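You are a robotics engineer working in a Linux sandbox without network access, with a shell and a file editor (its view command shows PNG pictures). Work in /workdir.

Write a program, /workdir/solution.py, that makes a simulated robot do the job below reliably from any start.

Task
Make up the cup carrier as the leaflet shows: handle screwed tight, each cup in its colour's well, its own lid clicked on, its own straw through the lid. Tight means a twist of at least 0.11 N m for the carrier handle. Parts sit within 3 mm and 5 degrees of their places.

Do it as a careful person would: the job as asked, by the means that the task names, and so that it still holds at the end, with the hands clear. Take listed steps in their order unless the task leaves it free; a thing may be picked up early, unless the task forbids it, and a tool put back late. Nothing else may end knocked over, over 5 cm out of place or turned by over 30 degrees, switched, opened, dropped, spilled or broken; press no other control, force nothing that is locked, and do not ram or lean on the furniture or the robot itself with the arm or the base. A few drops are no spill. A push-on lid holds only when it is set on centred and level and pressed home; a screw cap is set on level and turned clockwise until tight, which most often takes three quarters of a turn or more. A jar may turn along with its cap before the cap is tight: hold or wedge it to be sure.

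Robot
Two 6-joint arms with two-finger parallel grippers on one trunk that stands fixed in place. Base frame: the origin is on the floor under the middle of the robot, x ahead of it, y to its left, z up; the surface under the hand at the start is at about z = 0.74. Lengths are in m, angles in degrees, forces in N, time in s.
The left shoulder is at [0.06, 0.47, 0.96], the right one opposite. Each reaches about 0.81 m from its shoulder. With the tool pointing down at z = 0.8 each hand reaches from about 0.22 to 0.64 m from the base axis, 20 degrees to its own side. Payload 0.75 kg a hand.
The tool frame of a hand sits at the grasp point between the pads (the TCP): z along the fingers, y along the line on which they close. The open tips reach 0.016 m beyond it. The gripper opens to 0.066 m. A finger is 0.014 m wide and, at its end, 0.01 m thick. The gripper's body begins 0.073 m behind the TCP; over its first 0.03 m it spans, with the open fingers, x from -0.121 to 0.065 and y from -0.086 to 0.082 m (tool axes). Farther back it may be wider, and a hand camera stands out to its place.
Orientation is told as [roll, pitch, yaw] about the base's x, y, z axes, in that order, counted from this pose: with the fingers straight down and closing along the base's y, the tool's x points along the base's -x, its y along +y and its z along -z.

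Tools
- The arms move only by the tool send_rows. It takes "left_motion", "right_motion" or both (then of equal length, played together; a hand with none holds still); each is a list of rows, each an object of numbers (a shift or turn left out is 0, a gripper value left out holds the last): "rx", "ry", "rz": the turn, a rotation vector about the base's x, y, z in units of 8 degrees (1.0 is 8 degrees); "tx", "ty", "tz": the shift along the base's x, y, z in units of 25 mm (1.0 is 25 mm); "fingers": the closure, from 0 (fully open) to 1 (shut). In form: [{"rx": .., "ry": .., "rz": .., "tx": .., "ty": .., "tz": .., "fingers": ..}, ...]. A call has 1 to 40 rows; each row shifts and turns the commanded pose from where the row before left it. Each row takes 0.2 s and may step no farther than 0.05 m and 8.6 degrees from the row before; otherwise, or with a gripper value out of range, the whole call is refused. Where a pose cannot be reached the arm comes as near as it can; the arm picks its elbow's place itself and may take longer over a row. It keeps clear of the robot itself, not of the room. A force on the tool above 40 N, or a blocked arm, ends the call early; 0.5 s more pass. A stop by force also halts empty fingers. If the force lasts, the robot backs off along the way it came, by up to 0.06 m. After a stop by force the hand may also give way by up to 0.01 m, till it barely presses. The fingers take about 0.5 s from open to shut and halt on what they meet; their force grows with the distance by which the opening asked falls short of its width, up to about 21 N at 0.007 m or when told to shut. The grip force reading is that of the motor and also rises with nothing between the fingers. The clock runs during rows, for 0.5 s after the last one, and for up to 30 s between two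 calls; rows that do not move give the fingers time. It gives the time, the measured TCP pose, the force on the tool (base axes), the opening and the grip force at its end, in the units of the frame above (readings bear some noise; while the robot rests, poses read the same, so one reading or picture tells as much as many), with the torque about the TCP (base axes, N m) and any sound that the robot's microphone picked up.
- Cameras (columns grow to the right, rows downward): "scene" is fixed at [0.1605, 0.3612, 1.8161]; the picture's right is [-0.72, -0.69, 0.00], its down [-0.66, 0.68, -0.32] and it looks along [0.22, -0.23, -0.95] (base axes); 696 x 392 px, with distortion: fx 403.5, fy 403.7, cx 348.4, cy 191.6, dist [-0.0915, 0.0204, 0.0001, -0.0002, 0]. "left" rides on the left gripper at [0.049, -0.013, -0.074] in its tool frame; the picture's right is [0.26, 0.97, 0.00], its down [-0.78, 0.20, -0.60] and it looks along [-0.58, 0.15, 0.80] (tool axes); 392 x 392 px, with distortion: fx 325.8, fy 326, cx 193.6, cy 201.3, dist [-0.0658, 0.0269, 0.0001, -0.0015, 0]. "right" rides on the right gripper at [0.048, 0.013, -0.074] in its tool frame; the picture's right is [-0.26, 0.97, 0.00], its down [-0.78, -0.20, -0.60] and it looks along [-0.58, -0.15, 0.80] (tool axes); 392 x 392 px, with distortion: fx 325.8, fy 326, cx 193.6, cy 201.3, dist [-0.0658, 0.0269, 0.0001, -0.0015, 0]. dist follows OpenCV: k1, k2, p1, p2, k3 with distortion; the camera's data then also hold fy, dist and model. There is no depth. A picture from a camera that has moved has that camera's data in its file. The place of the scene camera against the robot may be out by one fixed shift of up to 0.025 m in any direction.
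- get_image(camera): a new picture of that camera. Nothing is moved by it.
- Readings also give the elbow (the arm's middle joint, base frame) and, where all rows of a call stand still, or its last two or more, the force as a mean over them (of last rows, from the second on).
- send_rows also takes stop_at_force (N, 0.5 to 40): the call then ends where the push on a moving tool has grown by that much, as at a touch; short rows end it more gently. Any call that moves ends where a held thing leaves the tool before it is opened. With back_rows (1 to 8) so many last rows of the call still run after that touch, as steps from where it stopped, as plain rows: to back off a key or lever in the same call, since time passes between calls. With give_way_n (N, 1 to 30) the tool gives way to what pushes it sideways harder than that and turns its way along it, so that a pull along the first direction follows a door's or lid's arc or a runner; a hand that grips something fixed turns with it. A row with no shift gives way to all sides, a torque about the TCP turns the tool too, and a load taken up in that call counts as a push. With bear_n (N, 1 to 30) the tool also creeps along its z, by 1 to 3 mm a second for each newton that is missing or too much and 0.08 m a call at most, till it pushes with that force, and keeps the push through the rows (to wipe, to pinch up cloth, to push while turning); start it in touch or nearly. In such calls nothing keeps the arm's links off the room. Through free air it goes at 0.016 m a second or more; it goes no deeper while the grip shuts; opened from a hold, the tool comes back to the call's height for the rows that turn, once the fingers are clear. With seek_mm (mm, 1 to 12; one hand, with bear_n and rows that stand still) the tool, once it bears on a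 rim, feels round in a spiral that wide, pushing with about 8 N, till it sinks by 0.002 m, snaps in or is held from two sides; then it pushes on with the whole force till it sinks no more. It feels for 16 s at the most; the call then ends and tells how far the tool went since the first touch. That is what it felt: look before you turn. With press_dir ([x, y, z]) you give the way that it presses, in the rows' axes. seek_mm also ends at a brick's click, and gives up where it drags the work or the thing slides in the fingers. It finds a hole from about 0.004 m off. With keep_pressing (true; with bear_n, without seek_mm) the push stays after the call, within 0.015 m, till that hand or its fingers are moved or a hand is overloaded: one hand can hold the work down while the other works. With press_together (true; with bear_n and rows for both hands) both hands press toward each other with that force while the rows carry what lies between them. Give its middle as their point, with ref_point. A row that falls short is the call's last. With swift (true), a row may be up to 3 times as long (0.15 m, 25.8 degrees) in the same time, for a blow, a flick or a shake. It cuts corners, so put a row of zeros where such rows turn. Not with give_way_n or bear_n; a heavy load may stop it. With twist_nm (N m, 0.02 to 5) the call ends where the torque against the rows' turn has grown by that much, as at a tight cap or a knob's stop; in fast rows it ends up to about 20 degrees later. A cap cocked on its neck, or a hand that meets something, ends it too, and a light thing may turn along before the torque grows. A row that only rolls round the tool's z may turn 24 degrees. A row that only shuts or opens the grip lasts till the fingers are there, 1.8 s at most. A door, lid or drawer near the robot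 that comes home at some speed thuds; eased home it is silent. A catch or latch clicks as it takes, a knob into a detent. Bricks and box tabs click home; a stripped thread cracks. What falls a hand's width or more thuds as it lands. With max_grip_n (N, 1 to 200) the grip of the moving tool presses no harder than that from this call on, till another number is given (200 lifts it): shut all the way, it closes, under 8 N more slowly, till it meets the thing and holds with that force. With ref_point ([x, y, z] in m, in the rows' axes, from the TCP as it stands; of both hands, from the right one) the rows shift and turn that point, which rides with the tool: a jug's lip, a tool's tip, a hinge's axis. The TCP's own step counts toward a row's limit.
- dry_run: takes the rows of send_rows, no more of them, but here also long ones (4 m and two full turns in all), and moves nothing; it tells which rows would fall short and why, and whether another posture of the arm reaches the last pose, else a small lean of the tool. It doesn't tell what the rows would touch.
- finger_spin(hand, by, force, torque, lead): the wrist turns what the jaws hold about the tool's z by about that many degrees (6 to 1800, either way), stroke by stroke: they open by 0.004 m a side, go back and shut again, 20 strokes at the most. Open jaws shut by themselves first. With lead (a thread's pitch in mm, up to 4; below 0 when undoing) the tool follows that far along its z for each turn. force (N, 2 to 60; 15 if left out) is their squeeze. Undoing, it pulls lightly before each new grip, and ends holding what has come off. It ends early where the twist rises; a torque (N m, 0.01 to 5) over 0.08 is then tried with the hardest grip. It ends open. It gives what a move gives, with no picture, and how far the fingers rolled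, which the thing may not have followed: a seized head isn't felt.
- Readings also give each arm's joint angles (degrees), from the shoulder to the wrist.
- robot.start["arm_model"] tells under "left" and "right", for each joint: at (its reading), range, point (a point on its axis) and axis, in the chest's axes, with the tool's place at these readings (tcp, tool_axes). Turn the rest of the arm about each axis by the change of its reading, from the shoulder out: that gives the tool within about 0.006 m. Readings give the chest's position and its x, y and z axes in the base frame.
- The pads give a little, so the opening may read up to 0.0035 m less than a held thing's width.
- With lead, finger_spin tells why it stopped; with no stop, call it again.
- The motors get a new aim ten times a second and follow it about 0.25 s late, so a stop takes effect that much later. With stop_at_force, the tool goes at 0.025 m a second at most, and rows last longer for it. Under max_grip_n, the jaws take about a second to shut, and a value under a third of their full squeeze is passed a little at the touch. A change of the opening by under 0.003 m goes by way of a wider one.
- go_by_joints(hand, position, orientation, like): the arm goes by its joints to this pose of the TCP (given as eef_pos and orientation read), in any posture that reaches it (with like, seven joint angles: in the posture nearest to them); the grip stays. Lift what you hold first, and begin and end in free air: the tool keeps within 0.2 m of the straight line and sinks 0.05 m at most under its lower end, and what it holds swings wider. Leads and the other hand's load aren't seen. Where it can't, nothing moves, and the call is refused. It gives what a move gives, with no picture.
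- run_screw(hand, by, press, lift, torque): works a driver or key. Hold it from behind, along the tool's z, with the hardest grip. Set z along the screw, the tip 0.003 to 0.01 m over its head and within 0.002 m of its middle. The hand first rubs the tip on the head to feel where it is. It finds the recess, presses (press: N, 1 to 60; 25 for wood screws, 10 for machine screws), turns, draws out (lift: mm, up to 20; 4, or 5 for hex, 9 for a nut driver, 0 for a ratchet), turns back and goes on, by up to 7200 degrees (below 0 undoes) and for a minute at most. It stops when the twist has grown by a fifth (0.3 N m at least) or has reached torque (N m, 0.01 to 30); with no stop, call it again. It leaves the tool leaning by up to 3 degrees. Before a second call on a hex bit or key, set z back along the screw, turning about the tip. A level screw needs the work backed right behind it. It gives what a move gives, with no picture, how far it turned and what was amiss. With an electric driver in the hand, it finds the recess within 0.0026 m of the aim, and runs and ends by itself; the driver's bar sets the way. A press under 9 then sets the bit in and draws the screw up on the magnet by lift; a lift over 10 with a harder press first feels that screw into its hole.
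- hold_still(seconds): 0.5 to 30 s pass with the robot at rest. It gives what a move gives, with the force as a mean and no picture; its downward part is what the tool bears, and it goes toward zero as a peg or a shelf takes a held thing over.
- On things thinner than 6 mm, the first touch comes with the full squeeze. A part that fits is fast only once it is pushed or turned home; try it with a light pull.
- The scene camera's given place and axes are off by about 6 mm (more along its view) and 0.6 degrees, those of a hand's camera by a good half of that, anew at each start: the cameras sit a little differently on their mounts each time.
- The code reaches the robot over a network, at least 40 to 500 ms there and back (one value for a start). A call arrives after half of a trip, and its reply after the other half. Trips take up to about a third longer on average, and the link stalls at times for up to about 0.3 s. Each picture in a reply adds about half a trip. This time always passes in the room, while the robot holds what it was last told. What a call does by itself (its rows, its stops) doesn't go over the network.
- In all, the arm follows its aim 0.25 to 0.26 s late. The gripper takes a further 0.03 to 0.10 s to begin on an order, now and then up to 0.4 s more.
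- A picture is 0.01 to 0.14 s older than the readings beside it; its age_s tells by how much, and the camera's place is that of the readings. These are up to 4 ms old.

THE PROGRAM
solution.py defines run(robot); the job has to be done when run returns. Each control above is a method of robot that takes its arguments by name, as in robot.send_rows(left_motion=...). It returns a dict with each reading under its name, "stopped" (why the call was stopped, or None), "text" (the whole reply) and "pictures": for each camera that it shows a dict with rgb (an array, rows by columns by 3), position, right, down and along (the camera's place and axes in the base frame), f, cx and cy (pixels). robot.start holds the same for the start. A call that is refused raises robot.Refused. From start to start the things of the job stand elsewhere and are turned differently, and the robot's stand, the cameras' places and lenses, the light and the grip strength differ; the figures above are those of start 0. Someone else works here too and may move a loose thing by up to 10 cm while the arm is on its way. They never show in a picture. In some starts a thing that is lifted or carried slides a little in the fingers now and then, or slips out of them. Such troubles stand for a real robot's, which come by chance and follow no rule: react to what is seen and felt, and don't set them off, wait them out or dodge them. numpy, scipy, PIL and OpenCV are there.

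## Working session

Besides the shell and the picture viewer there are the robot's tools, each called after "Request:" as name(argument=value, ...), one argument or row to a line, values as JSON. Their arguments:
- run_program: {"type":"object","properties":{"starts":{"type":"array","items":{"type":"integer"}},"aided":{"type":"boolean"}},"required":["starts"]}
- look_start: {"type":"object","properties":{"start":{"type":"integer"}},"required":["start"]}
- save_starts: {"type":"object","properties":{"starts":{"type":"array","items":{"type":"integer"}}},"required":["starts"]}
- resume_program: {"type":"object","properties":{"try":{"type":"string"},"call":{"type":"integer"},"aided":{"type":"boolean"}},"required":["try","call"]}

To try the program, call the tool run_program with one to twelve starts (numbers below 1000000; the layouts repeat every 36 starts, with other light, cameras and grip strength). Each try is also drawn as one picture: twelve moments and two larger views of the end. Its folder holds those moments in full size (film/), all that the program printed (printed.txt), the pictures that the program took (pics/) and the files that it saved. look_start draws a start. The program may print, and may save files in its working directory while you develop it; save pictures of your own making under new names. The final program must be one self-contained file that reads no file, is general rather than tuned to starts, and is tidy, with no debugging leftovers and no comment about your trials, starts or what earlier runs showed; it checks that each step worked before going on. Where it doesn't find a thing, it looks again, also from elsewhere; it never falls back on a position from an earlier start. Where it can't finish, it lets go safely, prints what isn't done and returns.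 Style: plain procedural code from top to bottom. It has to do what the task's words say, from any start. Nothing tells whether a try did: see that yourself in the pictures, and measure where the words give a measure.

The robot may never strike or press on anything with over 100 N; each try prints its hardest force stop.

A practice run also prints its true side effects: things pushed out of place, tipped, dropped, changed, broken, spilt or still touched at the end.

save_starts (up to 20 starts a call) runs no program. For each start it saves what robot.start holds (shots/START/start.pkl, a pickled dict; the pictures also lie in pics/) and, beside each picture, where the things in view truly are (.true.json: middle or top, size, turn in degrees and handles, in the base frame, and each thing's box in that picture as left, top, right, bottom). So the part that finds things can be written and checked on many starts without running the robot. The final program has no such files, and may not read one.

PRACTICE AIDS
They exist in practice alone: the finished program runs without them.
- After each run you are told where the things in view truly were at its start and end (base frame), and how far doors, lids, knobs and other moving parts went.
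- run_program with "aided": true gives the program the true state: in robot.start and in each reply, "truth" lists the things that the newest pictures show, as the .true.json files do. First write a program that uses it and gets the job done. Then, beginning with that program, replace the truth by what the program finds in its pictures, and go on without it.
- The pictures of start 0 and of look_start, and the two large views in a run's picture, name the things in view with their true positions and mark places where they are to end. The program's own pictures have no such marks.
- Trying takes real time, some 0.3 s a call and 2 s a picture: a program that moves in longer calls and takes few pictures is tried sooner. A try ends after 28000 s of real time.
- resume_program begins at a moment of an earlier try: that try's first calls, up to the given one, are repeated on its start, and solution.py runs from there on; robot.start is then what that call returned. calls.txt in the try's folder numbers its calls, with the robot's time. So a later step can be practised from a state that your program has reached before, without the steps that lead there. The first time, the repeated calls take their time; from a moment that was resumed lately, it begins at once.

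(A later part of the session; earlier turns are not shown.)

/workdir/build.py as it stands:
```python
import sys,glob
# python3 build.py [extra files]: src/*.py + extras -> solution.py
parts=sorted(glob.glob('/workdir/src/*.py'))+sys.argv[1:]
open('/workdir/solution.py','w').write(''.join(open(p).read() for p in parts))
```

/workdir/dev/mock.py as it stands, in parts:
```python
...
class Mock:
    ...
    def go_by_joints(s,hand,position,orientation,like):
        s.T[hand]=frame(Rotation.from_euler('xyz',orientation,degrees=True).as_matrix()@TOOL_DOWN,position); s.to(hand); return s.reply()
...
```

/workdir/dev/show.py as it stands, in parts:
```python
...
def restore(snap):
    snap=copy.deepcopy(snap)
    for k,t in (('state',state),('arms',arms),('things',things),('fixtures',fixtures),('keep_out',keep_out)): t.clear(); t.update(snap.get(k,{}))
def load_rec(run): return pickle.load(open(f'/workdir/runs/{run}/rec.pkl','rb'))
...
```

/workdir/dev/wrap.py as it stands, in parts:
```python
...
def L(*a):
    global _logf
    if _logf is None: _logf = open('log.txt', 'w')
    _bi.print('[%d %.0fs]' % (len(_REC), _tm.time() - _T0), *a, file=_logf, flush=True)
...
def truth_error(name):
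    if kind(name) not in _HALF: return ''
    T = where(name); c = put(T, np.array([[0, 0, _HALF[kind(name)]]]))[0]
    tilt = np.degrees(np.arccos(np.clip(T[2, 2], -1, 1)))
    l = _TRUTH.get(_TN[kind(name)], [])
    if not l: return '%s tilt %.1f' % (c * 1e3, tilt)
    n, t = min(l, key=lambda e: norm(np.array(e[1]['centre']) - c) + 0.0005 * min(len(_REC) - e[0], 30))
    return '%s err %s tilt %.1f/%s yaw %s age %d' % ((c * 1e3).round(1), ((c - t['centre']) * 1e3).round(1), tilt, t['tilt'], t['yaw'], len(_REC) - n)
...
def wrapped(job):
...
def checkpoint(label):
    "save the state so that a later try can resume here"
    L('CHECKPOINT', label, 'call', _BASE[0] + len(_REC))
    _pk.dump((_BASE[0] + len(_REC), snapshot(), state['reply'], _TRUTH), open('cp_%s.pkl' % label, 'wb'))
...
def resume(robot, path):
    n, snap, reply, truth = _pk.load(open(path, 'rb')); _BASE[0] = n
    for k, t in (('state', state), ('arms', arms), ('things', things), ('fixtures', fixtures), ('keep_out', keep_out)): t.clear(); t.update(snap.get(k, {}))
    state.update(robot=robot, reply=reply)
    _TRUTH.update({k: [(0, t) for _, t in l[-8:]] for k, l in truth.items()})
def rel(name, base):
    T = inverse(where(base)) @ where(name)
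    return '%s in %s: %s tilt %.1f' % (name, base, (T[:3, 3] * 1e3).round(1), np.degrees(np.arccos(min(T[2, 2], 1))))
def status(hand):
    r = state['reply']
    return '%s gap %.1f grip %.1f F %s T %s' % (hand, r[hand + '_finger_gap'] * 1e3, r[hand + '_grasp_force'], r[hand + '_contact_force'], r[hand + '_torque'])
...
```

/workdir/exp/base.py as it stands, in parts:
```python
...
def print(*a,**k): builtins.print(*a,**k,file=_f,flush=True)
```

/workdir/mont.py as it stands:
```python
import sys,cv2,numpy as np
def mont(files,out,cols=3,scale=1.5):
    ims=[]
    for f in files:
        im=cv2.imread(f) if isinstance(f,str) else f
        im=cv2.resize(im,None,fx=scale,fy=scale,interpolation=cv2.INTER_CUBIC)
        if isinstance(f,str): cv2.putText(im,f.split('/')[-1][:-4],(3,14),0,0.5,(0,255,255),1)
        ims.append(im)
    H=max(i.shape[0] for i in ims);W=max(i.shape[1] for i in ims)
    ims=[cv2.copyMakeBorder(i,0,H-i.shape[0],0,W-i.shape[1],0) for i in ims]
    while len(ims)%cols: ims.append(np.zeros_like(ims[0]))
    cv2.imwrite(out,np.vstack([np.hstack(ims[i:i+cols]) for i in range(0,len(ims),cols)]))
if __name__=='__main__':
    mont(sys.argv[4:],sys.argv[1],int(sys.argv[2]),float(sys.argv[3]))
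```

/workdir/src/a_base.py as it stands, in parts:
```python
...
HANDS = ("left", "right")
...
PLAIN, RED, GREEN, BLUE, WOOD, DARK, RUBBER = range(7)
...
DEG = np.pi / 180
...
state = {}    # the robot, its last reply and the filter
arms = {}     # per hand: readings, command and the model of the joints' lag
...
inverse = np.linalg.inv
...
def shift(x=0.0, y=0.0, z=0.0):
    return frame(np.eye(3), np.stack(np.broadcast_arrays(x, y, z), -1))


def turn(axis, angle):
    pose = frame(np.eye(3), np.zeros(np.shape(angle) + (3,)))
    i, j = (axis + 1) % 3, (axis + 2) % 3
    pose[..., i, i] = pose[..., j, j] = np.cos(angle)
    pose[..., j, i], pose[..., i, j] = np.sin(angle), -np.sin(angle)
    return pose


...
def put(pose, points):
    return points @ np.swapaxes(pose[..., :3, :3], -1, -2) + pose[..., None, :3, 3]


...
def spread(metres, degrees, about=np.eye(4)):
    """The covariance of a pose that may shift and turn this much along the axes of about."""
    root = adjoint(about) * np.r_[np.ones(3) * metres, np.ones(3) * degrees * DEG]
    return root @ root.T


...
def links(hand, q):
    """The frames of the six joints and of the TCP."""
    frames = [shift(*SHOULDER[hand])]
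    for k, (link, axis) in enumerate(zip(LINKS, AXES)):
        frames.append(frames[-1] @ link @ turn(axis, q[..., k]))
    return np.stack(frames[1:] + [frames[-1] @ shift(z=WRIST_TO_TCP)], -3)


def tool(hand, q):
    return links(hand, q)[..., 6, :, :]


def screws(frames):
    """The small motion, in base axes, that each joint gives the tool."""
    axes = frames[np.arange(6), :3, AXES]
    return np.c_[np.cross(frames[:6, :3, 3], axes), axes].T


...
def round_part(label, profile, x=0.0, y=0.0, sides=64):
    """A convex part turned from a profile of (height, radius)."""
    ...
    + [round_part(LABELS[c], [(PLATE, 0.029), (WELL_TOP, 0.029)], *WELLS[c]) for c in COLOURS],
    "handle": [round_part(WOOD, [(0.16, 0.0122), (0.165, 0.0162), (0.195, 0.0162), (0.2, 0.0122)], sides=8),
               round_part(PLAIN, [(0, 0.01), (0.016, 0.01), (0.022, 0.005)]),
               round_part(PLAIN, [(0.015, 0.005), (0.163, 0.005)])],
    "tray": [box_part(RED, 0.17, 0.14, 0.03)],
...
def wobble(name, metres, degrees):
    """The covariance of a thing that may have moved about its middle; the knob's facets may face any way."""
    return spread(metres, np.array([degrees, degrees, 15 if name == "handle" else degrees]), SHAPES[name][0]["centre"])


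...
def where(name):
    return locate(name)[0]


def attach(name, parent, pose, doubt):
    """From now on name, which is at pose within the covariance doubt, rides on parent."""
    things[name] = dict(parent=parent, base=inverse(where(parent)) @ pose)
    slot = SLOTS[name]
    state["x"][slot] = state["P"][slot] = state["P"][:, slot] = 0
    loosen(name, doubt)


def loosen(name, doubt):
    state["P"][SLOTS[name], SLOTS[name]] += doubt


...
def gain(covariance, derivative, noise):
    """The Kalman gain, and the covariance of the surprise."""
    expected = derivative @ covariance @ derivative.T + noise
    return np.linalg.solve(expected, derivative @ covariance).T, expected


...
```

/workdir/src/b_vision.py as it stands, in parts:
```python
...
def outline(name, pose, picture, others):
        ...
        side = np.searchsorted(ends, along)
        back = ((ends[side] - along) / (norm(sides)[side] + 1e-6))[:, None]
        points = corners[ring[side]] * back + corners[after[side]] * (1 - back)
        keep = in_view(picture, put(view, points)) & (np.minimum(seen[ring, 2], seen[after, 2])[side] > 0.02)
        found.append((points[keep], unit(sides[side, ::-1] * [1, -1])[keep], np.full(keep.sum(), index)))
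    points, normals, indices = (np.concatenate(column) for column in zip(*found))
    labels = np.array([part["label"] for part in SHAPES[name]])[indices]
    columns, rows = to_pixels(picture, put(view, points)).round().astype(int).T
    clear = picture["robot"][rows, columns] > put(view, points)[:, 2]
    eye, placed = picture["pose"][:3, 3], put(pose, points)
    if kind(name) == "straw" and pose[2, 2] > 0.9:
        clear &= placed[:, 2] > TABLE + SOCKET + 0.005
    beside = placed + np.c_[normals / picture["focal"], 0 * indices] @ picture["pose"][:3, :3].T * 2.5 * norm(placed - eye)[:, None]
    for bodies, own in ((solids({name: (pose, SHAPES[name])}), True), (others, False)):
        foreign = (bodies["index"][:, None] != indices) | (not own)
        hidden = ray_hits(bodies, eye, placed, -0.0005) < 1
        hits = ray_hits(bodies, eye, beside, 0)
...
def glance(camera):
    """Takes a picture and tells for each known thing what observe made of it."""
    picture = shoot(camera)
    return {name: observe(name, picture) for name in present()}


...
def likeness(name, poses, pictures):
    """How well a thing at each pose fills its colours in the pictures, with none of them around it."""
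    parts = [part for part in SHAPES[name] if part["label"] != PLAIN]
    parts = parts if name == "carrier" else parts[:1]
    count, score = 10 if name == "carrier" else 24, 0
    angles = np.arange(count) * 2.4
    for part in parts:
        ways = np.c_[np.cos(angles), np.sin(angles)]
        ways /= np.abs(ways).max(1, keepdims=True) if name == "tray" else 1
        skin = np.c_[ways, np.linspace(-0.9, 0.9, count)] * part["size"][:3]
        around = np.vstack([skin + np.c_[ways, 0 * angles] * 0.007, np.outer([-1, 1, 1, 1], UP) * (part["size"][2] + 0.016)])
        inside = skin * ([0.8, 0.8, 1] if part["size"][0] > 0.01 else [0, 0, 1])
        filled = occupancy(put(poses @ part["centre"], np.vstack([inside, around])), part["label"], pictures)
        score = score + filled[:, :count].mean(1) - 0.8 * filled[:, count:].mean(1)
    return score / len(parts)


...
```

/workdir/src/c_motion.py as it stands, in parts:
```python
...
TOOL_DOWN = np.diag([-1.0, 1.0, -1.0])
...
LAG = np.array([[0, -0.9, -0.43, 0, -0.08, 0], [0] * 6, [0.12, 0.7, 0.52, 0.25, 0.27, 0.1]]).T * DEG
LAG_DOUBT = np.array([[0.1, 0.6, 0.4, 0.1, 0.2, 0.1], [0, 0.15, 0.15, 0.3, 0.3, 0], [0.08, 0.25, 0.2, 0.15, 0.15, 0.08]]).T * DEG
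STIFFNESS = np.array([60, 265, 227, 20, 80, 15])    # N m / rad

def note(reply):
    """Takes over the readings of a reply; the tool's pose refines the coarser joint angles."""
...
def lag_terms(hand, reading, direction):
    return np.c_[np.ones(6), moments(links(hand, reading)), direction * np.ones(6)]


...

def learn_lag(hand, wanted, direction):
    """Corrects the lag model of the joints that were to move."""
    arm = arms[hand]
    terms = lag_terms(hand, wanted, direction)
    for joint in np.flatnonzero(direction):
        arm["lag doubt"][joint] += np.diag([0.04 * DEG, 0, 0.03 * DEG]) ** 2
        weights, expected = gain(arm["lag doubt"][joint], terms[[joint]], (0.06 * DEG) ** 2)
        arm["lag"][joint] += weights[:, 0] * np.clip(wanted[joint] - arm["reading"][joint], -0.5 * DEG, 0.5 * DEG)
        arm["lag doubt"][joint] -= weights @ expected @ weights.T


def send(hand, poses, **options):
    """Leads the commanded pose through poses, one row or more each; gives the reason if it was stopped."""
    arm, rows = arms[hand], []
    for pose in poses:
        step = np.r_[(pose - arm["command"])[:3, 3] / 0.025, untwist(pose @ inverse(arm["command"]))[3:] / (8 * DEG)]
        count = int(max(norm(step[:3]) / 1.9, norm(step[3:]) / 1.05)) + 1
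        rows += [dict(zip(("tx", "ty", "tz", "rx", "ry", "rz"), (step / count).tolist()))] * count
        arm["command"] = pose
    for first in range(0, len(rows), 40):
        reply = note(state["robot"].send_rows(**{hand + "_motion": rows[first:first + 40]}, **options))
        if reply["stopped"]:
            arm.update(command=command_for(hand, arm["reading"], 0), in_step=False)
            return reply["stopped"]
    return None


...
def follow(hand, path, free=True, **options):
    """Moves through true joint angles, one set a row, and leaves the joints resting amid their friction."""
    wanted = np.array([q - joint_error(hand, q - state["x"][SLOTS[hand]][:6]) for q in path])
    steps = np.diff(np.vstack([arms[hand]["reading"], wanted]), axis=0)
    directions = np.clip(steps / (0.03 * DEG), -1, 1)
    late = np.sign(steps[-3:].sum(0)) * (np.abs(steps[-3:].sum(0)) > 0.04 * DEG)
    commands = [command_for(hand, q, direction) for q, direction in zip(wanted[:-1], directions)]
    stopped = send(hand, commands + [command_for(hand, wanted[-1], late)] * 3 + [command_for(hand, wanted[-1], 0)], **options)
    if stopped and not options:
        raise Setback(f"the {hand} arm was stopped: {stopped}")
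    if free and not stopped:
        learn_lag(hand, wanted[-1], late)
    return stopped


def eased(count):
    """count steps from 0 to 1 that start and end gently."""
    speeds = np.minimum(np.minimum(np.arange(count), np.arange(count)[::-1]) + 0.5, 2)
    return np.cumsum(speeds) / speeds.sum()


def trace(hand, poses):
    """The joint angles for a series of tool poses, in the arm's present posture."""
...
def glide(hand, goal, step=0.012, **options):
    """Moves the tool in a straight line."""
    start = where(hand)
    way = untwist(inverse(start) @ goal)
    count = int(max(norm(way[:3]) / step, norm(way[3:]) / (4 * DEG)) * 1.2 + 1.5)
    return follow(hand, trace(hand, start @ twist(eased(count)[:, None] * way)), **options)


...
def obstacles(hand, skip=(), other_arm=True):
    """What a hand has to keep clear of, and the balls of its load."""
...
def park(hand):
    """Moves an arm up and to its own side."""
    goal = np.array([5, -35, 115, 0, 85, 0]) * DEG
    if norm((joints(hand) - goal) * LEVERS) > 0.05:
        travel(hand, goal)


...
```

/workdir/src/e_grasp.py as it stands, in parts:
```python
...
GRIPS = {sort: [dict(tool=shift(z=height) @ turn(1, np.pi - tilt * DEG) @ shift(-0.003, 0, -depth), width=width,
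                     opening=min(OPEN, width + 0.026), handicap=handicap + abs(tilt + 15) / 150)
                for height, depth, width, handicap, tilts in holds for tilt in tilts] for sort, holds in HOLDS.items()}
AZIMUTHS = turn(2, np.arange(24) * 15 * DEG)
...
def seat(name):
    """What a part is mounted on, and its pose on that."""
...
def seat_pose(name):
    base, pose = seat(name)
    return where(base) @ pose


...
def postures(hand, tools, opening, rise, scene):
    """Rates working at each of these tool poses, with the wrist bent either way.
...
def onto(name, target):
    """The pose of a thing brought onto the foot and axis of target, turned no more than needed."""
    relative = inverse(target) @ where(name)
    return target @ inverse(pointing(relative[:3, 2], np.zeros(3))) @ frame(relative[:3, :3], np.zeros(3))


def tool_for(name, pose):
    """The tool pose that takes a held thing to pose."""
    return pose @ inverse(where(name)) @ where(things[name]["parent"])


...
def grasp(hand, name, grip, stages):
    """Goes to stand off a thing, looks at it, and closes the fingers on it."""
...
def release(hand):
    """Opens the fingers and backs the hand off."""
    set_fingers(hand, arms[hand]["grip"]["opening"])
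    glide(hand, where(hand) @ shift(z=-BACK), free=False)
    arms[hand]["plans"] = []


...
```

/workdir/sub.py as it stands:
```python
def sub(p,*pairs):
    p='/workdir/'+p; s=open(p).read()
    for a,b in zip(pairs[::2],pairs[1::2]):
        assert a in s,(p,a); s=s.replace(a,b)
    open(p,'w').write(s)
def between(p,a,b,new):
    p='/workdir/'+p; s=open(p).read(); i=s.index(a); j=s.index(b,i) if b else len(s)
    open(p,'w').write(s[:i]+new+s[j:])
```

```bash
cd /workdir && grep -v "obs \| None \| err \[" runs/015_start0/log.txt | cut -c1-200 | sed 's/^\[[0-9]* [0-9]*s\] W//' | head -60
```

```text
[1 2s] ARMPRESS 42 N
[1 2s] lag [[ 0.03 -0.4  -0.01 -0.06 -0.03  0.24]
 [ 0.   -0.13 -0.16 -0.28 -0.34  0.  ]
 [ 0.07  1.01 -0.04  0.33  0.01  0.38]] [ 0.03 -1.63 -0.67 -0.   -0.19  0.24]
 [ 0.06  0.16 -0.12  0.09  0.1   0.06] [ 0.    0.01 -0.06 -0.12  0.16  0.1 ] 338.3
 [ 0.12  0.33 -0.25  0.17  0.2   0.12] [ 0.01  0.02 -0.28 -0.06  0.22  0.15] 339.5
 [ 0.19  0.49 -0.38  0.26  0.3   0.19] [ 0.17  0.   -0.29 -0.09  0.23  0.31] 340.7
 [ 0.25  0.65 -0.5   0.35  0.4   0.25] [ 0.17  0.02 -0.87  0.09  0.75  0.41] 341.9
 [ 0.31  0.81 -0.62  0.44  0.5   0.31] [ 0.18  0.13 -1.26  0.09  0.85  0.5 ] 343.1
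 [ 0.38  0.97 -0.75  0.52  0.6   0.38] [ 0.25  0.12 -1.19  0.1   0.71  0.51] 344.3
 [ 0.44  1.14 -0.88  0.61  0.7   0.44] [ 0.29  0.21 -1.2   0.39  0.71  0.6 ] 345.5
 [ 0.5  1.3 -1.   0.7  0.8  0.5] [ 0.46  0.31 -1.19  0.4   0.72  0.61] 346.7
 [ 0.5  1.3 -1.   0.7  0.8  0.5] [ 0.46  0.33 -1.19  0.4   0.71  0.61] 347.9
 [ 0.5  1.3 -1.   0.7  0.8  0.5] [ 0.47  0.34 -1.16  0.4   0.64  0.61] 349.1
 [ 0.44  1.14 -0.88  0.61  0.7   0.44] [ 0.47  0.35 -1.16  0.4   0.64  0.61] 350.3
 [ 0.38  0.97 -0.75  0.52  0.6   0.38] [ 0.47  0.37 -1.06  0.42  0.64  0.5 ] 351.5
 [ 0.31  0.81 -0.62  0.44  0.5   0.31] [ 0.47  0.38 -1.04  0.4   0.67  0.5 ] 352.7
 [ 0.25  0.65 -0.5   0.35  0.4   0.25] [ 0.45  0.37 -0.84  0.53  0.44  0.04] 353.9
 [ 0.19  0.49 -0.38  0.26  0.3   0.19] [ 0.42  0.39 -0.55  0.44  0.23  0.02] 355.1
 [ 0.12  0.33 -0.25  0.17  0.2   0.12] [ 0.28  0.34 -0.48  0.39  0.23  0.02] 356.3
 [ 0.06  0.16 -0.12  0.09  0.1   0.06] [ 0.22  0.35 -0.47  0.42  0.24  0.02] 357.5
 [ 0.  0. -0.  0.  0.  0.] [ 0.18  0.33 -0.18  0.22 -0.09  0.04] 358.7
 [-0.06 -0.16  0.12 -0.09 -0.1  -0.06] [ 0.06  0.32 -0.2   0.2  -0.09  0.09] 359.9
 [-0.12 -0.33  0.25 -0.17 -0.2  -0.12] [-0.    0.31 -0.2   0.18  0.02 -0.01] 361.1
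 [-0.19 -0.49  0.38 -0.26 -0.3  -0.19] [-0.01  0.25  0.63  0.03 -0.55 -0.07] 362.2
 [-0.25 -0.65  0.5  -0.35 -0.4  -0.25] [-0.12  0.23  0.64  0.01 -0.66 -0.57] 363.4
 [-0.31 -0.81  0.62 -0.44 -0.5  -0.31] [-0.13  0.16  0.75  0.03 -0.76 -0.58] 364.7
 [-0.38 -0.97  0.75 -0.52 -0.6  -0.38] [-0.23  0.02  0.82 -0.32 -0.98 -0.59] 365.9
 [-0.44 -1.14  0.88 -0.61 -0.7  -0.44] [-0.23 -0.19  0.91 -0.42 -0.97 -0.52] 367.1
 [-0.5 -1.3  1.  -0.7 -0.8 -0.5] [-0.4  -0.28  0.91 -0.43 -1.   -0.5 ] 368.3
 [-0.5 -1.3  1.  -0.7 -0.8 -0.5] [-0.41 -0.31  0.9  -0.49 -0.99 -0.48] 369.5
 [-0.5 -1.3  1.  -0.7 -0.8 -0.5] [-0.42 -0.37  0.93 -0.49 -0.97 -0.47] 370.7
 [-0.44 -1.14  0.88 -0.61 -0.7  -0.44] [-0.41 -0.39  1.13 -0.49 -0.94 -0.49] 371.8
 [-0.38 -0.97  0.75 -0.52 -0.6  -0.38] [-0.41 -0.48  1.22 -0.5  -1.07 -0.49] 373.0
 [-0.31 -0.81  0.62 -0.44 -0.5  -0.31] [-0.4  -0.49  1.21 -0.46 -0.86 -0.29] 374.2
 [-0.25 -0.65  0.5  -0.35 -0.4  -0.25] [-0.36 -0.55  1.24 -0.49 -0.86 -0.3 ] 375.4
 [-0.19 -0.49  0.38 -0.26 -0.3  -0.19] [-0.19 -0.55  1.15 -0.49 -0.83 -0.09] 376.6
 [-0.12 -0.33  0.25 -0.17 -0.2  -0.12] [ 0.   -0.56  1.13 -0.48 -0.86  0.02] 377.9
 [-0.06 -0.16  0.12 -0.09 -0.1  -0.06] [ 0.   -0.59  0.72 -0.38 -0.47  0.13] 379.1
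 [ 0.  0. -0.  0.  0.  0.] [-0.01 -0.57  0.42 -0.37 -0.28  0.24] 380.3
 [ 0.06  0.16 -0.12  0.09  0.1   0.06] [ 0.03 -0.55  0.33 -0.35 -0.26  0.31] 381.5
 [ 0.12  0.33 -0.25  0.17  0.2   0.12] [ 0.07 -0.55 -0.16  0.22  0.14  0.12] 382.7
 [ 0.19  0.49 -0.38  0.26  0.3   0.19] [ 0.1  -0.55 -0.14  0.21  0.16  0.13] 383.9
 [ 0.25  0.65 -0.5   0.35  0.4   0.25] [ 0.28 -0.53 -0.14  0.21  0.16  0.13] 385.1
 [ 0.31  0.81 -0.62  0.44  0.5   0.31] [ 0.32 -0.48 -0.06  0.53  0.16  0.12] 386.3
 [ 0.38  0.97 -0.75  0.52  0.6   0.38] [ 0.3  -0.27 -0.09  0.52  0.22  0.12] 387.5
 [ 0.44  1.14 -0.88  0.61  0.7   0.44] [ 0.4  -0.15 -0.07  0.59  0.21  0.12] 388.7
 [ 0.5  1.3 -1.   0.7  0.8  0.5] [ 0.42  0.2  -0.57  0.71  0.63  0.32] 389.8
 [ 0.44  1.14 -0.88  0.61  0.7   0.44] [ 0.42  0.44 -1.16  0.8   0.93  0.42] 391.1
 [ 0.38  0.97 -0.75  0.52  0.6   0.38] [ 0.42  0.44 -1.18  0.83  1.01  0.41] 392.2
 [ 0.31  0.81 -0.62  0.44  0.5   0.31] [ 0.43  0.44 -1.17  0.61  0.64  0.58] 393.4
 [ 0.25  0.65 -0.5   0.35  0.4   0.25] [ 0.43  0.44 -1.16  0.12  0.65  0.61] 394.6
 [ 0.19  0.49 -0.38  0.26  0.3   0.19] [ 0.42  0.44 -1.16  0.12  0.65  0.52] 395.8
 [ 0.12  0.33 -0.25  0.17  0.2   0.12] [ 0.4   0.44 -0.59  0.09  0.5   0.4 ] 397.0
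 [ 0.06  0.16 -0.12  0.09  0.1   0.06] [ 0.29  0.45 -0.56  0.09  0.44  0.4 ] 398.2
 [ 0.  0. -0.  0.  0.  0.] [ 0.26  0.43 -0.07  0.09 -0.06 -0.19] 399.5
```

```bash
cd /workdir && python3 build.py; cd dev && cat > t33.py <<'E'
from show import *
np.set_printoptions(precision=2,suppress=True,linewidth=200)
rec=load_rec(sys.argv[1]); restore(rec[-1]['snap']); h=sys.argv[2]
W=[np.array([float(x) for x in l.split('W [')[1].split(']')[0].split()]) for l in open(f'/workdir/runs/{sys.argv[1]}/log.txt') if ' W ' in l]
q0=None
for e,w in zip(rec[-1-len(W):-1],W):
    note(e['r']); q=arms[h]['reading']; fr=links(h,q); p=fr[6,:3,3]
    F=np.array(e['r'][h+'_contact_force']); T=np.array(e['r'][h+'_torque'])
    tau=-np.r_[F,T+np.cross(p,F)]@screws(fr)
    if q0 is None: q0=q.copy()
    print(w[[1,2,4]],((q-q0)/DEG)[[1,2,4]],tau, ((q-q0+tau/STIFFNESS)/DEG-w))
E
python3 t33.py 015_start0 right
```

```text
[ 0.16 -0.12  0.1 ] [0. 0. 0.] [-0.06 -1.4  -0.53  0.01 -0.08 -0.03] [-0.12 -0.46 -0.01 -0.05 -0.16 -0.18]
[ 0.33 -0.25  0.2 ] [ 0.   -0.22  0.07] [-0.53 -2.41 -3.29  0.35 -1.92  0.08] [-0.63 -0.85 -0.8   0.9  -1.51  0.24]
[ 0.49 -0.38  0.3 ] [-0.01 -0.23  0.07] [ 1.07 -1.52 -1.57  0.43 -0.71  0.04] [ 1.   -0.83 -0.24  0.99 -0.74  0.18]
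[ 0.65 -0.5   0.4 ] [ 0.01 -0.81  0.59] [-0.99 -1.89 -3.62  0.27 -2.46  0.07] [-1.03 -1.05 -1.22  0.64 -1.57  0.33]
[ 0.81 -0.62  0.5 ] [ 0.12 -1.2   0.69] [0.   1.15 1.01 0.02 0.32 0.12] [-0.13 -0.45 -0.32 -0.17  0.42  0.56]
[ 0.97 -0.75  0.6 ] [ 0.1  -1.12  0.55] [0.34 1.29 1.   0.02 0.3  0.05] [ 0.19 -0.59 -0.12 -0.24  0.17  0.22]
[ 1.14 -0.88  0.7 ] [ 0.2  -1.14  0.55] [-0.43 -0.98 -1.95  0.2  -1.36  0.07] [-0.56 -1.16 -0.75  0.48 -1.12  0.32]
[ 1.3 -1.   0.8] [ 0.3  -1.13  0.56] [-0.51  0.17 -0.68  0.   -0.8   0.04] [-0.53 -0.96 -0.3  -0.17 -0.82  0.18]
[ 1.3 -1.   0.8] [ 0.31 -1.12  0.55] [-0.89 -0.02 -0.81  0.01 -0.86  0.08] [-0.9  -0.99 -0.33 -0.16 -0.86  0.33]
[ 1.3 -1.   0.8] [ 0.32 -1.1   0.49] [ 0.38  0.62 -0.51  0.19 -0.76  0.05] [ 0.33 -0.84 -0.23  0.37 -0.86  0.2 ]
[ 1.14 -0.88  0.7 ] [ 0.34 -1.09  0.48] [0.31 0.91 0.99 0.04 0.55 0.05] [ 0.32 -0.61  0.04  0.04  0.17  0.24]
[ 0.97 -0.75  0.6 ] [ 0.35 -1.    0.48] [ 0.06  0.3   0.98 -0.05  0.7   0.02] [ 0.14 -0.55  0.   -0.13  0.39  0.1 ]
[ 0.81 -0.62  0.5 ] [ 0.36 -0.98  0.51] [-0.15 -0.77 -1.36  0.14 -0.86  0.02] [ 0.01 -0.61 -0.7   0.49 -0.61  0.16]
[ 0.65 -0.5   0.4 ] [ 0.36 -0.78  0.29] [-0.    0.56  1.37 -0.07  0.88  0.04] [ 0.2  -0.17  0.07  0.09  0.52 -0.15]
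[ 0.49 -0.38  0.3 ] [ 0.37 -0.49  0.08] [ 0.7   0.38  1.89 -0.13  1.46 -0.05] [ 0.9  -0.04  0.37 -0.07  0.82 -0.47]
[ 0.33 -0.25  0.2 ] [ 0.33 -0.42  0.07] [ 0.04 -0.74  0.78 -0.07  0.99 -0.02] [ 0.19 -0.16  0.03  0.14  0.58 -0.27]
[ 0.16 -0.12  0.1 ] [ 0.33 -0.41  0.09] [-0.09 -1.61 -0.98  0.05 -0.1  -0.03] [ 0.07 -0.18 -0.54  0.61 -0.09 -0.25]
[ 0. -0.  0.] [ 0.32 -0.12 -0.25] [ 0.91 -0.49  2.08 -0.07  1.98 -0.05] [ 1.04  0.21  0.4   0.15  1.17 -0.26]
[-0.16  0.12 -0.1 ] [ 0.3  -0.14 -0.24] [ 1.   -1.24  0.95  0.13  1.39 -0.02] [ 1.08  0.2  -0.02  0.79  0.85 -0.02]
[-0.33  0.25 -0.2 ] [ 0.29 -0.14 -0.14] [ 0.56 -1.56  0.37  0.05  1.12 -0.04] [ 0.64  0.28 -0.29  0.61  0.86 -0.15]
[-0.49  0.38 -0.3 ] [ 0.23  0.69 -0.71] [ 0.89 -1.33  2.45 -0.11  2.54 -0.06] [ 1.02  0.44  0.93  0.08  1.41 -0.22]
[-0.65  0.5  -0.4 ] [ 0.22  0.7  -0.81] [ 1.07 -1.42  2.4   0.03  2.57  0.  ] [ 1.15  0.56  0.81  0.56  1.43 -0.41]
[-0.81  0.62 -0.5 ] [ 0.14  0.81 -0.91] [ 0.61 -2.6   0.28  0.16  1.24 -0.  ] [ 0.76  0.39  0.26  1.04  0.47 -0.37]
[-0.97  0.75 -0.6 ] [ 0.    0.88 -1.13] [ 1.22 -1.91  2.15  0.02  2.54 -0.03] [ 1.31  0.56  0.67  0.38  1.29 -0.44]
[-1.14  0.88 -0.7 ] [-0.21  0.97 -1.13] [ 0.46 -1.78  1.52 -0.09  2.08 -0.06] [ 0.65  0.55  0.47  0.06  1.06 -0.43]
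[-1.3  1.  -0.8] [-0.3   0.97 -1.16] [ 1.04 -1.73  1.41  0.09  2.07 -0.02] [ 1.09  0.63  0.33  0.66  1.12 -0.17]
[-1.3  1.  -0.8] [-0.32  0.96 -1.14] [ 0.35 -2.66  0.66  0.08  1.71  0.01] [ 0.42  0.41  0.13  0.56  0.88 -0.03]
[-1.3  1.  -0.8] [-0.39  0.99 -1.13] [ 0.66 -2.56  0.72  0.1   1.74 -0.02] [ 0.71  0.36  0.17  0.61  0.92 -0.16]
[-1.14  0.88 -0.7 ] [-0.41  1.19 -1.1 ] [ 0.87 -1.36  2.58 -0.07  2.67 -0.03] [ 0.86  0.44  0.97  0.05  1.52 -0.27]
[-0.97  0.75 -0.6 ] [-0.49  1.29 -1.22] [ 1.39 -0.93  2.48  0.04  2.46 -0.03] [ 1.29  0.28  1.16  0.24  1.14 -0.32]
[-0.81  0.62 -0.5 ] [-0.51  1.28 -1.02] [-0.1  -3.3  -1.59  0.25 -0.02  0.04] [-0.18 -0.41  0.25  0.8  -0.53  0.07]
[-0.65  0.5  -0.4 ] [-0.56  1.3  -1.02] [ 0.8  -2.42 -1.13  0.32  0.05  0.01] [ 0.65 -0.43  0.51  0.91 -0.58 -0.13]
[-0.49  0.38 -0.3 ] [-0.56  1.22 -0.98] [-0.32 -2.87 -2.38  0.27 -0.93  0.05] [-0.31 -0.69  0.23  0.67 -1.35  0.19]
[-0.33  0.25 -0.2 ] [-0.57  1.19 -1.02] [ 0.29 -2.24 -1.03  0.24 -0.09  0.04] [ 0.39 -0.73  0.68  0.51 -0.89  0.2 ]
[-0.16  0.12 -0.1 ] [-0.6   0.78 -0.63] [-0.26 -2.41 -2.72  0.34 -1.38  0.07] [-0.2  -0.96 -0.03  0.8  -1.51  0.37]
[ 0. -0.  0.] [-0.58  0.48 -0.43] [-0.91 -1.94 -2.94  0.19 -1.81  0.04] [-0.88 -1.   -0.26  0.3  -1.73  0.29]
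[ 0.16 -0.12  0.1 ] [-0.56  0.39 -0.42] [-0.16 -1.85 -3.03  0.29 -1.93 -0.01] [-0.18 -1.12 -0.25  0.52 -1.9   0.11]
[ 0.33 -0.25  0.2 ] [-0.56 -0.1  -0.02] [-0.99 -0.8  -1.82  0.11 -1.3   0.07] [-1.   -1.07 -0.31  0.48 -1.15  0.15]
[ 0.49 -0.38  0.3 ] [-0.56 -0.08  0.01] [ 0.85  0.6   0.28  0.2  -0.01  0.06] [ 0.72 -0.92  0.37  0.65 -0.3   0.06]
[ 0.65 -0.5   0.4 ] [-0.55 -0.07  0.  ] [-0.6   0.64  0.34 -0.15 -0.12  0.  ] [-0.55 -1.06  0.51 -0.46 -0.48 -0.21]
[ 0.81 -0.62  0.5 ] [-0.49 -0.    0.  ] [-1.41 -0.99 -2.48  0.08 -1.79  0.09] [-1.33 -1.52 -0.01  0.45 -1.78  0.06]
[ 0.97 -0.75  0.6 ] [-0.28 -0.02  0.06] [ 0.07 -0.8  -2.6   0.33 -1.96  0.04] [-0.01 -1.43  0.07  1.08 -1.95 -0.2 ]
[ 1.14 -0.88  0.7 ] [-0.16 -0.01  0.05] [-0.28 -0.98 -2.32  0.27 -1.81  0.09] [-0.31 -1.52  0.28  0.88 -1.95 -0.09]
[ 1.3 -1.   0.8] [ 0.19 -0.51  0.48] [-1.58 -1.8  -3.66  0.17 -2.55  0.06] [-1.59 -1.5  -0.43  0.62 -2.15 -0.05]
[ 1.14 -0.88  0.7 ] [ 0.42 -1.1   0.78] [-1.   -1.67 -3.73  0.19 -2.65  0.  ] [-0.98 -1.08 -1.16  0.85 -1.82 -0.12]
[ 0.97 -0.75  0.6 ] [ 0.42 -1.12  0.86] [-0.67 -0.86 -2.32  0.08 -1.66 -0.04] [-0.6  -0.73 -0.96  0.65 -0.93 -0.22]
[ 0.81 -0.62  0.5 ] [ 0.43 -1.11  0.49] [ 0.49  0.59  0.59 -0.05  0.24 -0.05] [ 0.58 -0.25 -0.34  0.15  0.16 -0.02]
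[ 0.65 -0.5   0.4 ] [ 0.43 -1.1   0.49] [-0.19 -1.56 -1.58  0.08 -0.76 -0.05] [-0.   -0.56 -1.    0.11 -0.45  0.06]
[ 0.49 -0.38  0.3 ] [ 0.43 -1.09  0.49] [ 0.07 -0.46 -0.49  0.04 -0.22 -0.04] [ 0.29 -0.16 -0.84  0.09  0.03  0.09]
[ 0.33 -0.25  0.2 ] [ 0.43 -0.52  0.35] [ 0.82  0.32  2.19 -0.08  1.74 -0.  ] [ 1.06  0.17  0.28 -0.19  1.39  0.17]
[ 0.16 -0.12  0.1 ] [ 0.44 -0.5   0.28] [ 0.78 -1.49  0.97  0.06  1.44 -0.02] [ 0.97 -0.04 -0.13  0.28  1.21  0.16]
[ 0. -0.  0.] [ 0.42 -0.   -0.22] [ 1.22 -0.71  2.38  0.14  2.31  0.05] [ 1.41  0.27  0.6   0.61  1.44 -0.09]
```

```bash
cd /workdir && cat > exp/x4.py <<'E'
def by_joints(hand, c):
    arm = arms[hand]; arm['command'] = tool(hand, c); sign = -1 if hand == 'left' else 1
    o = Rotation.from_matrix(arm["command"][:3, :3] @ TOOL_DOWN).as_euler("xyz", degrees=True)
    like = np.insert(c / DEG * [sign, 1, 1, sign, 1, sign], 2, 0)
    note(state["robot"].go_by_joints(hand=hand, position=arm["command"][:3, 3].tolist(), orientation=o.tolist(), like=like.tolist()))
def job(robot):
    resume(robot, '/workdir/runs/014_start0/cp_hover.pkl')
    hand = 'right'
    glide(hand, shift(z=0.025) @ where(hand))
    q0 = arms[hand]['reading'].copy(); c0 = q0 + (arms[hand]['lag'] * lag_terms(hand, q0, 0)).sum(1)
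    amp = np.array([0.5, 1.3, 1.0, 0.7, 0.8, 0.5]) * DEG * [1, 1, -1, 1, 1, 1]
    wave = np.r_[np.arange(1, 9), np.arange(7, -9, -1), np.arange(-7, 1)] / 8
    def show(w):
        r = state['reply']; L('W', w * amp[[1,2,4,5]] / DEG, (arms[hand]['reading'] - q0) / DEG, r['right_contact_force'], r['time_s'])
    for w in wave:
        by_joints(hand, c0 + w * amp); show(w)
    L(state['reply']['text'][:200])
    for k in range(8):
        send(hand, [shift(z=0.012) @ tool(hand, c0)] * 3 + [shift(z=0.006) @ tool(hand, c0), tool(hand, c0)]); show(0)
run = wrapped(job)
E
python3 build.py dev/wrap.py exp/x4.py
```

```text
(no output)
```

Request:
resume_program(
  try="014_start0",
  call=107,
)

```text
start 0: the program ran to its end; ended at 392 s after 41 calls; force stops 0; side effects: carrier handle is still touched; picture: runs/016_start0/film.png
truly, at the start (base frame, m): cup carrier middle [0.381, 0.134, 0.763], turned -100.0 degrees; juice cup middle [0.411, 0.566, 0.799], turned 2.0 degrees; cup straw middle [0.435, -0.13, 0.835], turned -90.0 degrees; juice cup middle [0.402, 0.413, 0.807], turned -179.0 degrees; cup straw middle [0.525, -0.065, 0.835], turned -90.0 degrees; juice cup middle [0.584, 0.463, 0.807], turned -105.0 degrees; cup straw middle [0.435, -0.06, 0.835], turned -90.0 degrees; carrier handle middle [0.597, -0.181, 0.84], turned 1.0 degrees; cup lid middle [0.32, 0.324, 0.759], turned 33.0 degrees; cup lid middle [0.45, -0.285, 0.755], turned 115.0 degrees; cup lid middle [0.334, -0.248, 0.759], turned -80.0 degrees; lid board middle [0.425, -0.135, 0.764], turned -90.0 degrees; cup board middle [0.425, 0.395, 0.744], turned -90.0 degrees; carrier leaflet middle [0.716, 0.167, 0.873], turned -89.0 degrees
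truly, at the end (base frame, m): cup carrier middle [0.381, 0.134, 0.763], turned -100.0 degrees; juice cup middle [0.411, 0.566, 0.799], turned 2.0 degrees; juice cup middle [0.402, 0.413, 0.807], turned -179.0 degrees; cup straw middle [0.525, -0.065, 0.835], turned -90.0 degrees; juice cup middle [0.584, 0.463, 0.807], turned -105.0 degrees; cup straw middle [0.435, -0.06, 0.835], turned -90.0 degrees; carrier handle middle [0.385, 0.139, 0.911], turned 78.0 degrees; cup lid middle [0.32, 0.324, 0.759], turned 33.0 degrees; cup lid middle [0.45, -0.285, 0.755], turned 115.0 degrees; cup lid middle [0.334, -0.248, 0.759], turned -80.0 degrees; carrier leaflet middle [0.716, 0.167, 0.873], turned -89.0 degrees; cup board middle [0.425, 0.395, 0.744], turned -90.0 degrees; lid board middle [0.425, -0.135, 0.764], turned -90.0 degrees
```

```bash
cd /workdir && grep -v "obs \| None \| err \[" runs/016_start0/log.txt | cut -c1-200 | sed 's/^\[[0-9]* [0-9]*s\] W//' | head -60
```

```text
[1 2s] ARMPRESS 42 N
 [ 0.16 -0.12  0.1   0.06] [-0.01 -0.04  0.13  0.21 -0.1  -0.19] [-1.2, -2.3, -2.8] 338.2
 [ 0.33 -0.25  0.2   0.12] [ 0.   -0.05  0.02  0.18 -0.02 -0.07] [0.7, 0.9, -1.3] 339.4
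 [ 0.49 -0.38  0.3   0.19] [ 0.1  -0.06  0.01  0.18 -0.02 -0.07] [3.0, 3.7, -0.2] 340.6
 [ 0.65 -0.5   0.4   0.25] [ 0.12 -0.05 -0.58  0.2   0.51  0.19] [-7.8, -12.3, -4.0] 341.8
 [ 0.81 -0.62  0.5   0.31] [ 0.25 -0.05 -0.57  0.27  0.51  0.21] [-1.2, -1.1, 0.4] 343.0
 [ 0.97 -0.75  0.6   0.38] [ 0.35  0.01 -0.61  0.29  0.4   0.28] [-2.5, -3.8, 0.4] 344.2
 [ 1.14 -0.88  0.7   0.44] [ 0.35  0.33 -0.89  0.51  0.7   0.31] [-8.3, -13.9, -3.1] 345.4
 [ 1.3 -1.   0.8  0.5] [ 0.36  0.33 -0.89  0.51  0.68  0.35] [-0.9, -0.2, 1.3] 346.6
 [ 1.14 -0.88  0.7   0.44] [ 0.38  0.34 -0.89  0.49  0.67  0.41] [-8.0, -10.9, -3.2] 347.8
 [ 0.97 -0.75  0.6   0.38] [ 0.37  0.42 -0.99  0.56  0.8   0.39] [-7.6, -10.6, -3.2] 349.0
 [ 0.81 -0.62  0.5   0.31] [ 0.36  0.43 -0.96  0.57  0.62  0.12] [1.5, 3.8, 0.4] 350.2
 [ 0.65 -0.5   0.4   0.25] [ 0.39  0.42 -0.9   0.48  0.48  0.2 ] [4.0, 5.7, 0.8] 351.4
 [ 0.49 -0.38  0.3   0.19] [ 0.35  0.41 -0.59  0.39  0.31  0.22] [-0.8, 0.5, -1.6] 352.6
 [ 0.33 -0.25  0.2   0.12] [ 0.3   0.41 -0.6   0.4   0.32  0.2 ] [-0.9, 0.3, -3.2] 353.8
 [ 0.16 -0.12  0.1   0.06] [ 0.27  0.41 -0.2   0.31 -0.1   0.2 ] [8.0, 11.5, 0.0] 355.0
 [ 0. -0.  0.  0.] [ 0.14  0.36 -0.16  0.3  -0.1   0.02] [-0.3, 0.2, -2.9] 356.2
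 [-0.16  0.12 -0.1  -0.06] [ 0.04  0.34 -0.09  0.16 -0.01 -0.  ] [7.9, 11.0, -0.2] 357.4
 [-0.33  0.25 -0.2  -0.12] [ 0.04  0.35  0.13 -0.02 -0.42  0.03] [9.7, 13.9, -0.7] 358.5
 [-0.49  0.38 -0.3  -0.19] [ 0.04  0.32  0.2  -0.02 -0.44 -0.18] [9.6, 15.1, -2.0] 359.8
 [-0.65  0.5  -0.4  -0.25] [-0.13  0.25  0.23 -0.01 -0.31 -0.26] [1.7, 3.8, -4.5] 361.0
 [-0.81  0.62 -0.5  -0.31] [-0.2   0.15  0.62 -0.21 -0.81 -0.28] [11.4, 16.5, -2.2] 362.2
 [-0.97  0.75 -0.6  -0.38] [-0.25  0.14  0.53 -0.31 -0.29 -0.28] [0.6, 1.9, -5.5] 363.4
 [-1.14  0.88 -0.7  -0.44] [-0.25  0.04  0.52 -1.02 -0.28  0.11] [7.1, 10.2, -3.5] 364.6
 [-1.3  1.  -0.8 -0.5] [-0.41  0.01  0.5  -0.79 -0.29 -0.21] [4.0, 8.4, -4.7] 365.8
 [-1.14  0.88 -0.7  -0.44] [-0.42 -0.08  0.52 -0.82 -0.28 -0.2 ] [8.7, 12.5, -1.1] 367.0
 [-0.97  0.75 -0.6  -0.38] [-0.44 -0.09  0.5  -0.8  -0.3  -0.21] [8.4, 11.0, -1.2] 368.2
 [-0.81  0.62 -0.5  -0.31] [-0.42 -0.14  0.53 -0.82 -0.41 -0.19] [3.9, 4.9, -3.8] 369.4
 [-0.65  0.5  -0.4  -0.25] [-0.26 -0.17  0.49 -0.78 -0.42 -0.17] [4.6, 6.4, -2.0] 370.6
 [-0.49  0.38 -0.3  -0.19] [-0.22 -0.18  0.42 -0.8  -0.39  0.03] [-1.5, -3.2, -6.0] 371.8
 [-0.33  0.25 -0.2  -0.12] [-0.19 -0.2   0.4  -0.78 -0.41  0.04] [1.6, 1.7, -2.7] 373.0
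 [-0.16  0.12 -0.1  -0.06] [-0.11 -0.23  0.33 -0.21 -0.31  0.11] [-3.7, -6.2, -4.5] 374.2
 [ 0. -0.  0.  0.] [-0.06 -0.25  0.33 -0.19 -0.29  0.12] [0.8, 0.6, -2.8] 375.3
[33 32s] time_s: 375.3
left_eef_pos: [0.4855, 0.1913, 0.9585]
left_orientation: [32.2, 55.9, 105.5]
left_contact_force: [-0.4, -0.6, 1.2]
left_torque: [0.02, 0.01, 0.01]
left_finger_gap: 0.0663
left_grasp_forc
 [ 0. -0.  0.  0.] [-0.03 -0.27  0.11 -0.2  -0.12  0.42] [6.4, 9.2, 0.5] 377.3
 [ 0. -0.  0.  0.] [-0.03 -0.28  0.02 -0.3   0.01  0.52] [5.7, 8.9, -0.1] 379.3
 [ 0. -0.  0.  0.] [-0.01 -0.28  0.4  -0.21 -0.33  0.43] [7.0, 8.8, 0.8] 381.4
 [ 0. -0.  0.  0.] [-0.03 -0.29 -0.3  -0.11  0.11  0.29] [4.3, 6.9, 0.9] 383.4
 [ 0. -0.  0.  0.] [-0.04 -0.32  0.08 -0.04 -0.13  0.2 ] [5.2, 7.3, 1.4] 385.3
 [ 0. -0.  0.  0.] [-0.04 -0.3  -0.4  -0.22  0.3   0.3 ] [4.3, 7.1, 1.3] 387.3
 [ 0. -0.  0.  0.] [-0.02 -0.35 -0.68 -0.3   0.41  0.39] [4.1, 4.2, 1.9] 389.3
 [ 0. -0.  0.  0.] [-0.02 -0.29 -0.78 -0.31  0.31  0.4 ] [2.5, 3.9, 2.0] 391.3
```

```bash
cd /workdir
cat > /tmp/p4.py <<'E'
import sys; sys.path.insert(0,'/workdir')
from sub import *
sub('src/a_base.py','[(0.16, 0.0122), (0.165, 0.0162), (0.195, 0.0162), (0.2, 0.0122)], sides=8)','[(0.1643, 0.0162), (0.1946, 0.0162), (0.2, 0.0123)], sides=8)',
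'''round_part(PLAIN, [(0, 0.01), (0.016, 0.01), (0.022, 0.005)]),''','''round_part(DARK, [(0, 0.01), (0.02, 0.01)]),    # the foot mirrors its surroundings and shows no outline''','(0.163, 0.005)','(0.166, 0.005)')
sub('src/b_vision.py','clear = picture["robot"][rows, columns] > put(view, points)[:, 2]','clear = (picture["robot"][rows, columns] > put(view, points)[:, 2]) & (labels != DARK)',
'if part["label"] != PLAIN]\n    parts = parts if name == "carrier" else parts[:1]','if part["label"] != PLAIN]\n    parts = parts if name == "carrier" else parts[:1]')
between('src/c_motion.py','def learn_lag','def send','''def learn_lag(hand, wanted, direction):
    """Corrects the lag model of the joints that have clearly moved."""
    arm = arms[hand]
    terms = lag_terms(hand, wanted, direction)
    for joint in np.flatnonzero(direction):
        arm["lag doubt"][joint, 0, 0] += (0.025 * DEG) ** 2
        weights, expected = gain(arm["lag doubt"][joint], terms[[joint]], SCATTER[joint] ** 2)
        arm["lag"][joint] += weights[:, 0] * np.clip(wanted[joint] - arm["reading"][joint], -0.6 * DEG, 0.6 * DEG)
        arm["lag doubt"][joint] -= weights @ expected @ weights.T


''')
sub('src/c_motion.py','learn_lag(hand, wanted[-1], late)','learn_lag(hand, wanted[-1], late * (np.abs(steps[-3:].sum(0)) > 2 * SCATTER))',
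'STIFFNESS =','SCATTER = np.array([0.08, 0.12, 0.22, 0.2, 0.22, 0.15]) * DEG    # of where a joint stops for one command\nSTIFFNESS =')
E
python3 /tmp/p4.py
cat > exp/x5.py <<'E'
def look(hand, *names):
    glance(hand + " camera")
    for n in names: L('==', rel(n, seat(n)[0]), '|', truth_error(n), '|', truth_error('carrier'))
def turn_handle(hand, angle, drop, **o):
    axis = shift(*where('carrier')[:3, 3]); start = tool_for('handle', onto('handle', seat_pose('handle') @ shift(z=(inverse(seat_pose('handle')) @ where('handle'))[2, 3])))
    s = eased(int(abs(angle) / 5) + 3)
    poses = shift(z=-drop + 0 * s) @ axis @ turn(2, -angle * DEG * s) @ inverse(axis) @ start
    r = follow(hand, trace(hand, poses), free=False, **o)
    L('== turned', angle, r, status(hand))
def job(robot):
    resume(robot, '/workdir/runs/014_start0/cp_down.pkl')
    for h in HANDS: arms[h]['lag'] = LAG.copy()
    hand = 'right'
    for k in range(3):
        try: turn_handle(hand, 25, 0.001)
        except Setback as e: L(e); break
        look('left', 'handle')
    attach('handle', 'carrier', where('handle'), wobble('handle', 0.002, 1.5))
    release(hand); look('left', 'handle'); park(hand); look('left', 'handle')
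    hand = 'left'; grip = GRIPS['handle'][6]
    arms[hand]['grip'] = grip
    for stroke in range(3):
        merits, q = postures(hand, where('handle') @ AZIMUTHS @ grip['tool'], grip['opening'], 0, obstacles(hand))
        best = np.where(merits > -np.inf, -q[:, 0, 5], -np.inf).argmax()
        L('== stroke', q[best, 0] / DEG)
        grasp(hand, 'handle', grip, q[best]); look(hand, 'handle')
        if stroke == 0: checkpoint('top')
        for k in range(6):
            turn_handle(hand, 45, 0.0005); look(hand, 'handle')
        attach('handle', 'carrier', where('handle'), wobble('handle', 0.002, 1.5))
        loosen('carrier', spread([.003,.003,0],[0,0,10]))
        release(hand); look(hand, 'handle')
run = wrapped(job)
E
python3 build.py dev/wrap.py exp/x5.py
```

```text
(no output)
```

Request:
resume_program(
  try="014_start0",
  call=119,
  aided=true,
)

```text
start 0: the program ran to its end; ended at 562 s after 89 calls; force stops 0; side effects: none; picture: runs/017_start0/film.png
truly, at the start (base frame, m): cup carrier middle [0.381, 0.134, 0.763], turned -100.0 degrees; juice cup middle [0.411, 0.566, 0.799], turned 2.0 degrees; cup straw middle [0.435, -0.13, 0.835], turned -90.0 degrees; juice cup middle [0.402, 0.413, 0.807], turned -179.0 degrees; cup straw middle [0.525, -0.065, 0.835], turned -90.0 degrees; juice cup middle [0.584, 0.463, 0.807], turned -105.0 degrees; cup straw middle [0.435, -0.06, 0.835], turned -90.0 degrees; carrier handle middle [0.597, -0.181, 0.84], turned 1.0 degrees; cup lid middle [0.32, 0.324, 0.759], turned 33.0 degrees; cup lid middle [0.45, -0.285, 0.755], turned 115.0 degrees; cup lid middle [0.334, -0.248, 0.759], turned -80.0 degrees; lid board middle [0.425, -0.135, 0.764], turned -90.0 degrees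; cup board middle [0.425, 0.395, 0.744], turned -90.0 degrees; carrier leaflet middle [0.716, 0.167, 0.873], turned -89.0 degrees
truly, at the end (base frame, m): cup carrier middle [0.375, 0.146, 0.763], turned -97.0 degrees; juice cup middle [0.411, 0.566, 0.799], turned 2.0 degrees; cup straw middle [0.435, -0.13, 0.835], turned -90.0 degrees; juice cup middle [0.402, 0.413, 0.807], turned -179.0 degrees; cup straw middle [0.525, -0.065, 0.835], turned -90.0 degrees; juice cup middle [0.584, 0.463, 0.807], turned -105.0 degrees; cup straw middle [0.435, -0.06, 0.835], turned -90.0 degrees; carrier handle middle [0.375, 0.146, 0.855], turned -4.0 degrees; cup lid middle [0.32, 0.324, 0.759], turned 33.0 degrees; cup lid middle [0.45, -0.285, 0.755], turned 115.0 degrees; cup lid middle [0.334, -0.248, 0.759], turned -80.0 degrees; cup board middle [0.425, 0.395, 0.744], turned -90.0 degrees; carrier leaflet middle [0.716, 0.167, 0.873], turned -89.0 degrees; lid board middle [0.425, -0.135, 0.764], turned -90.0 degrees
```

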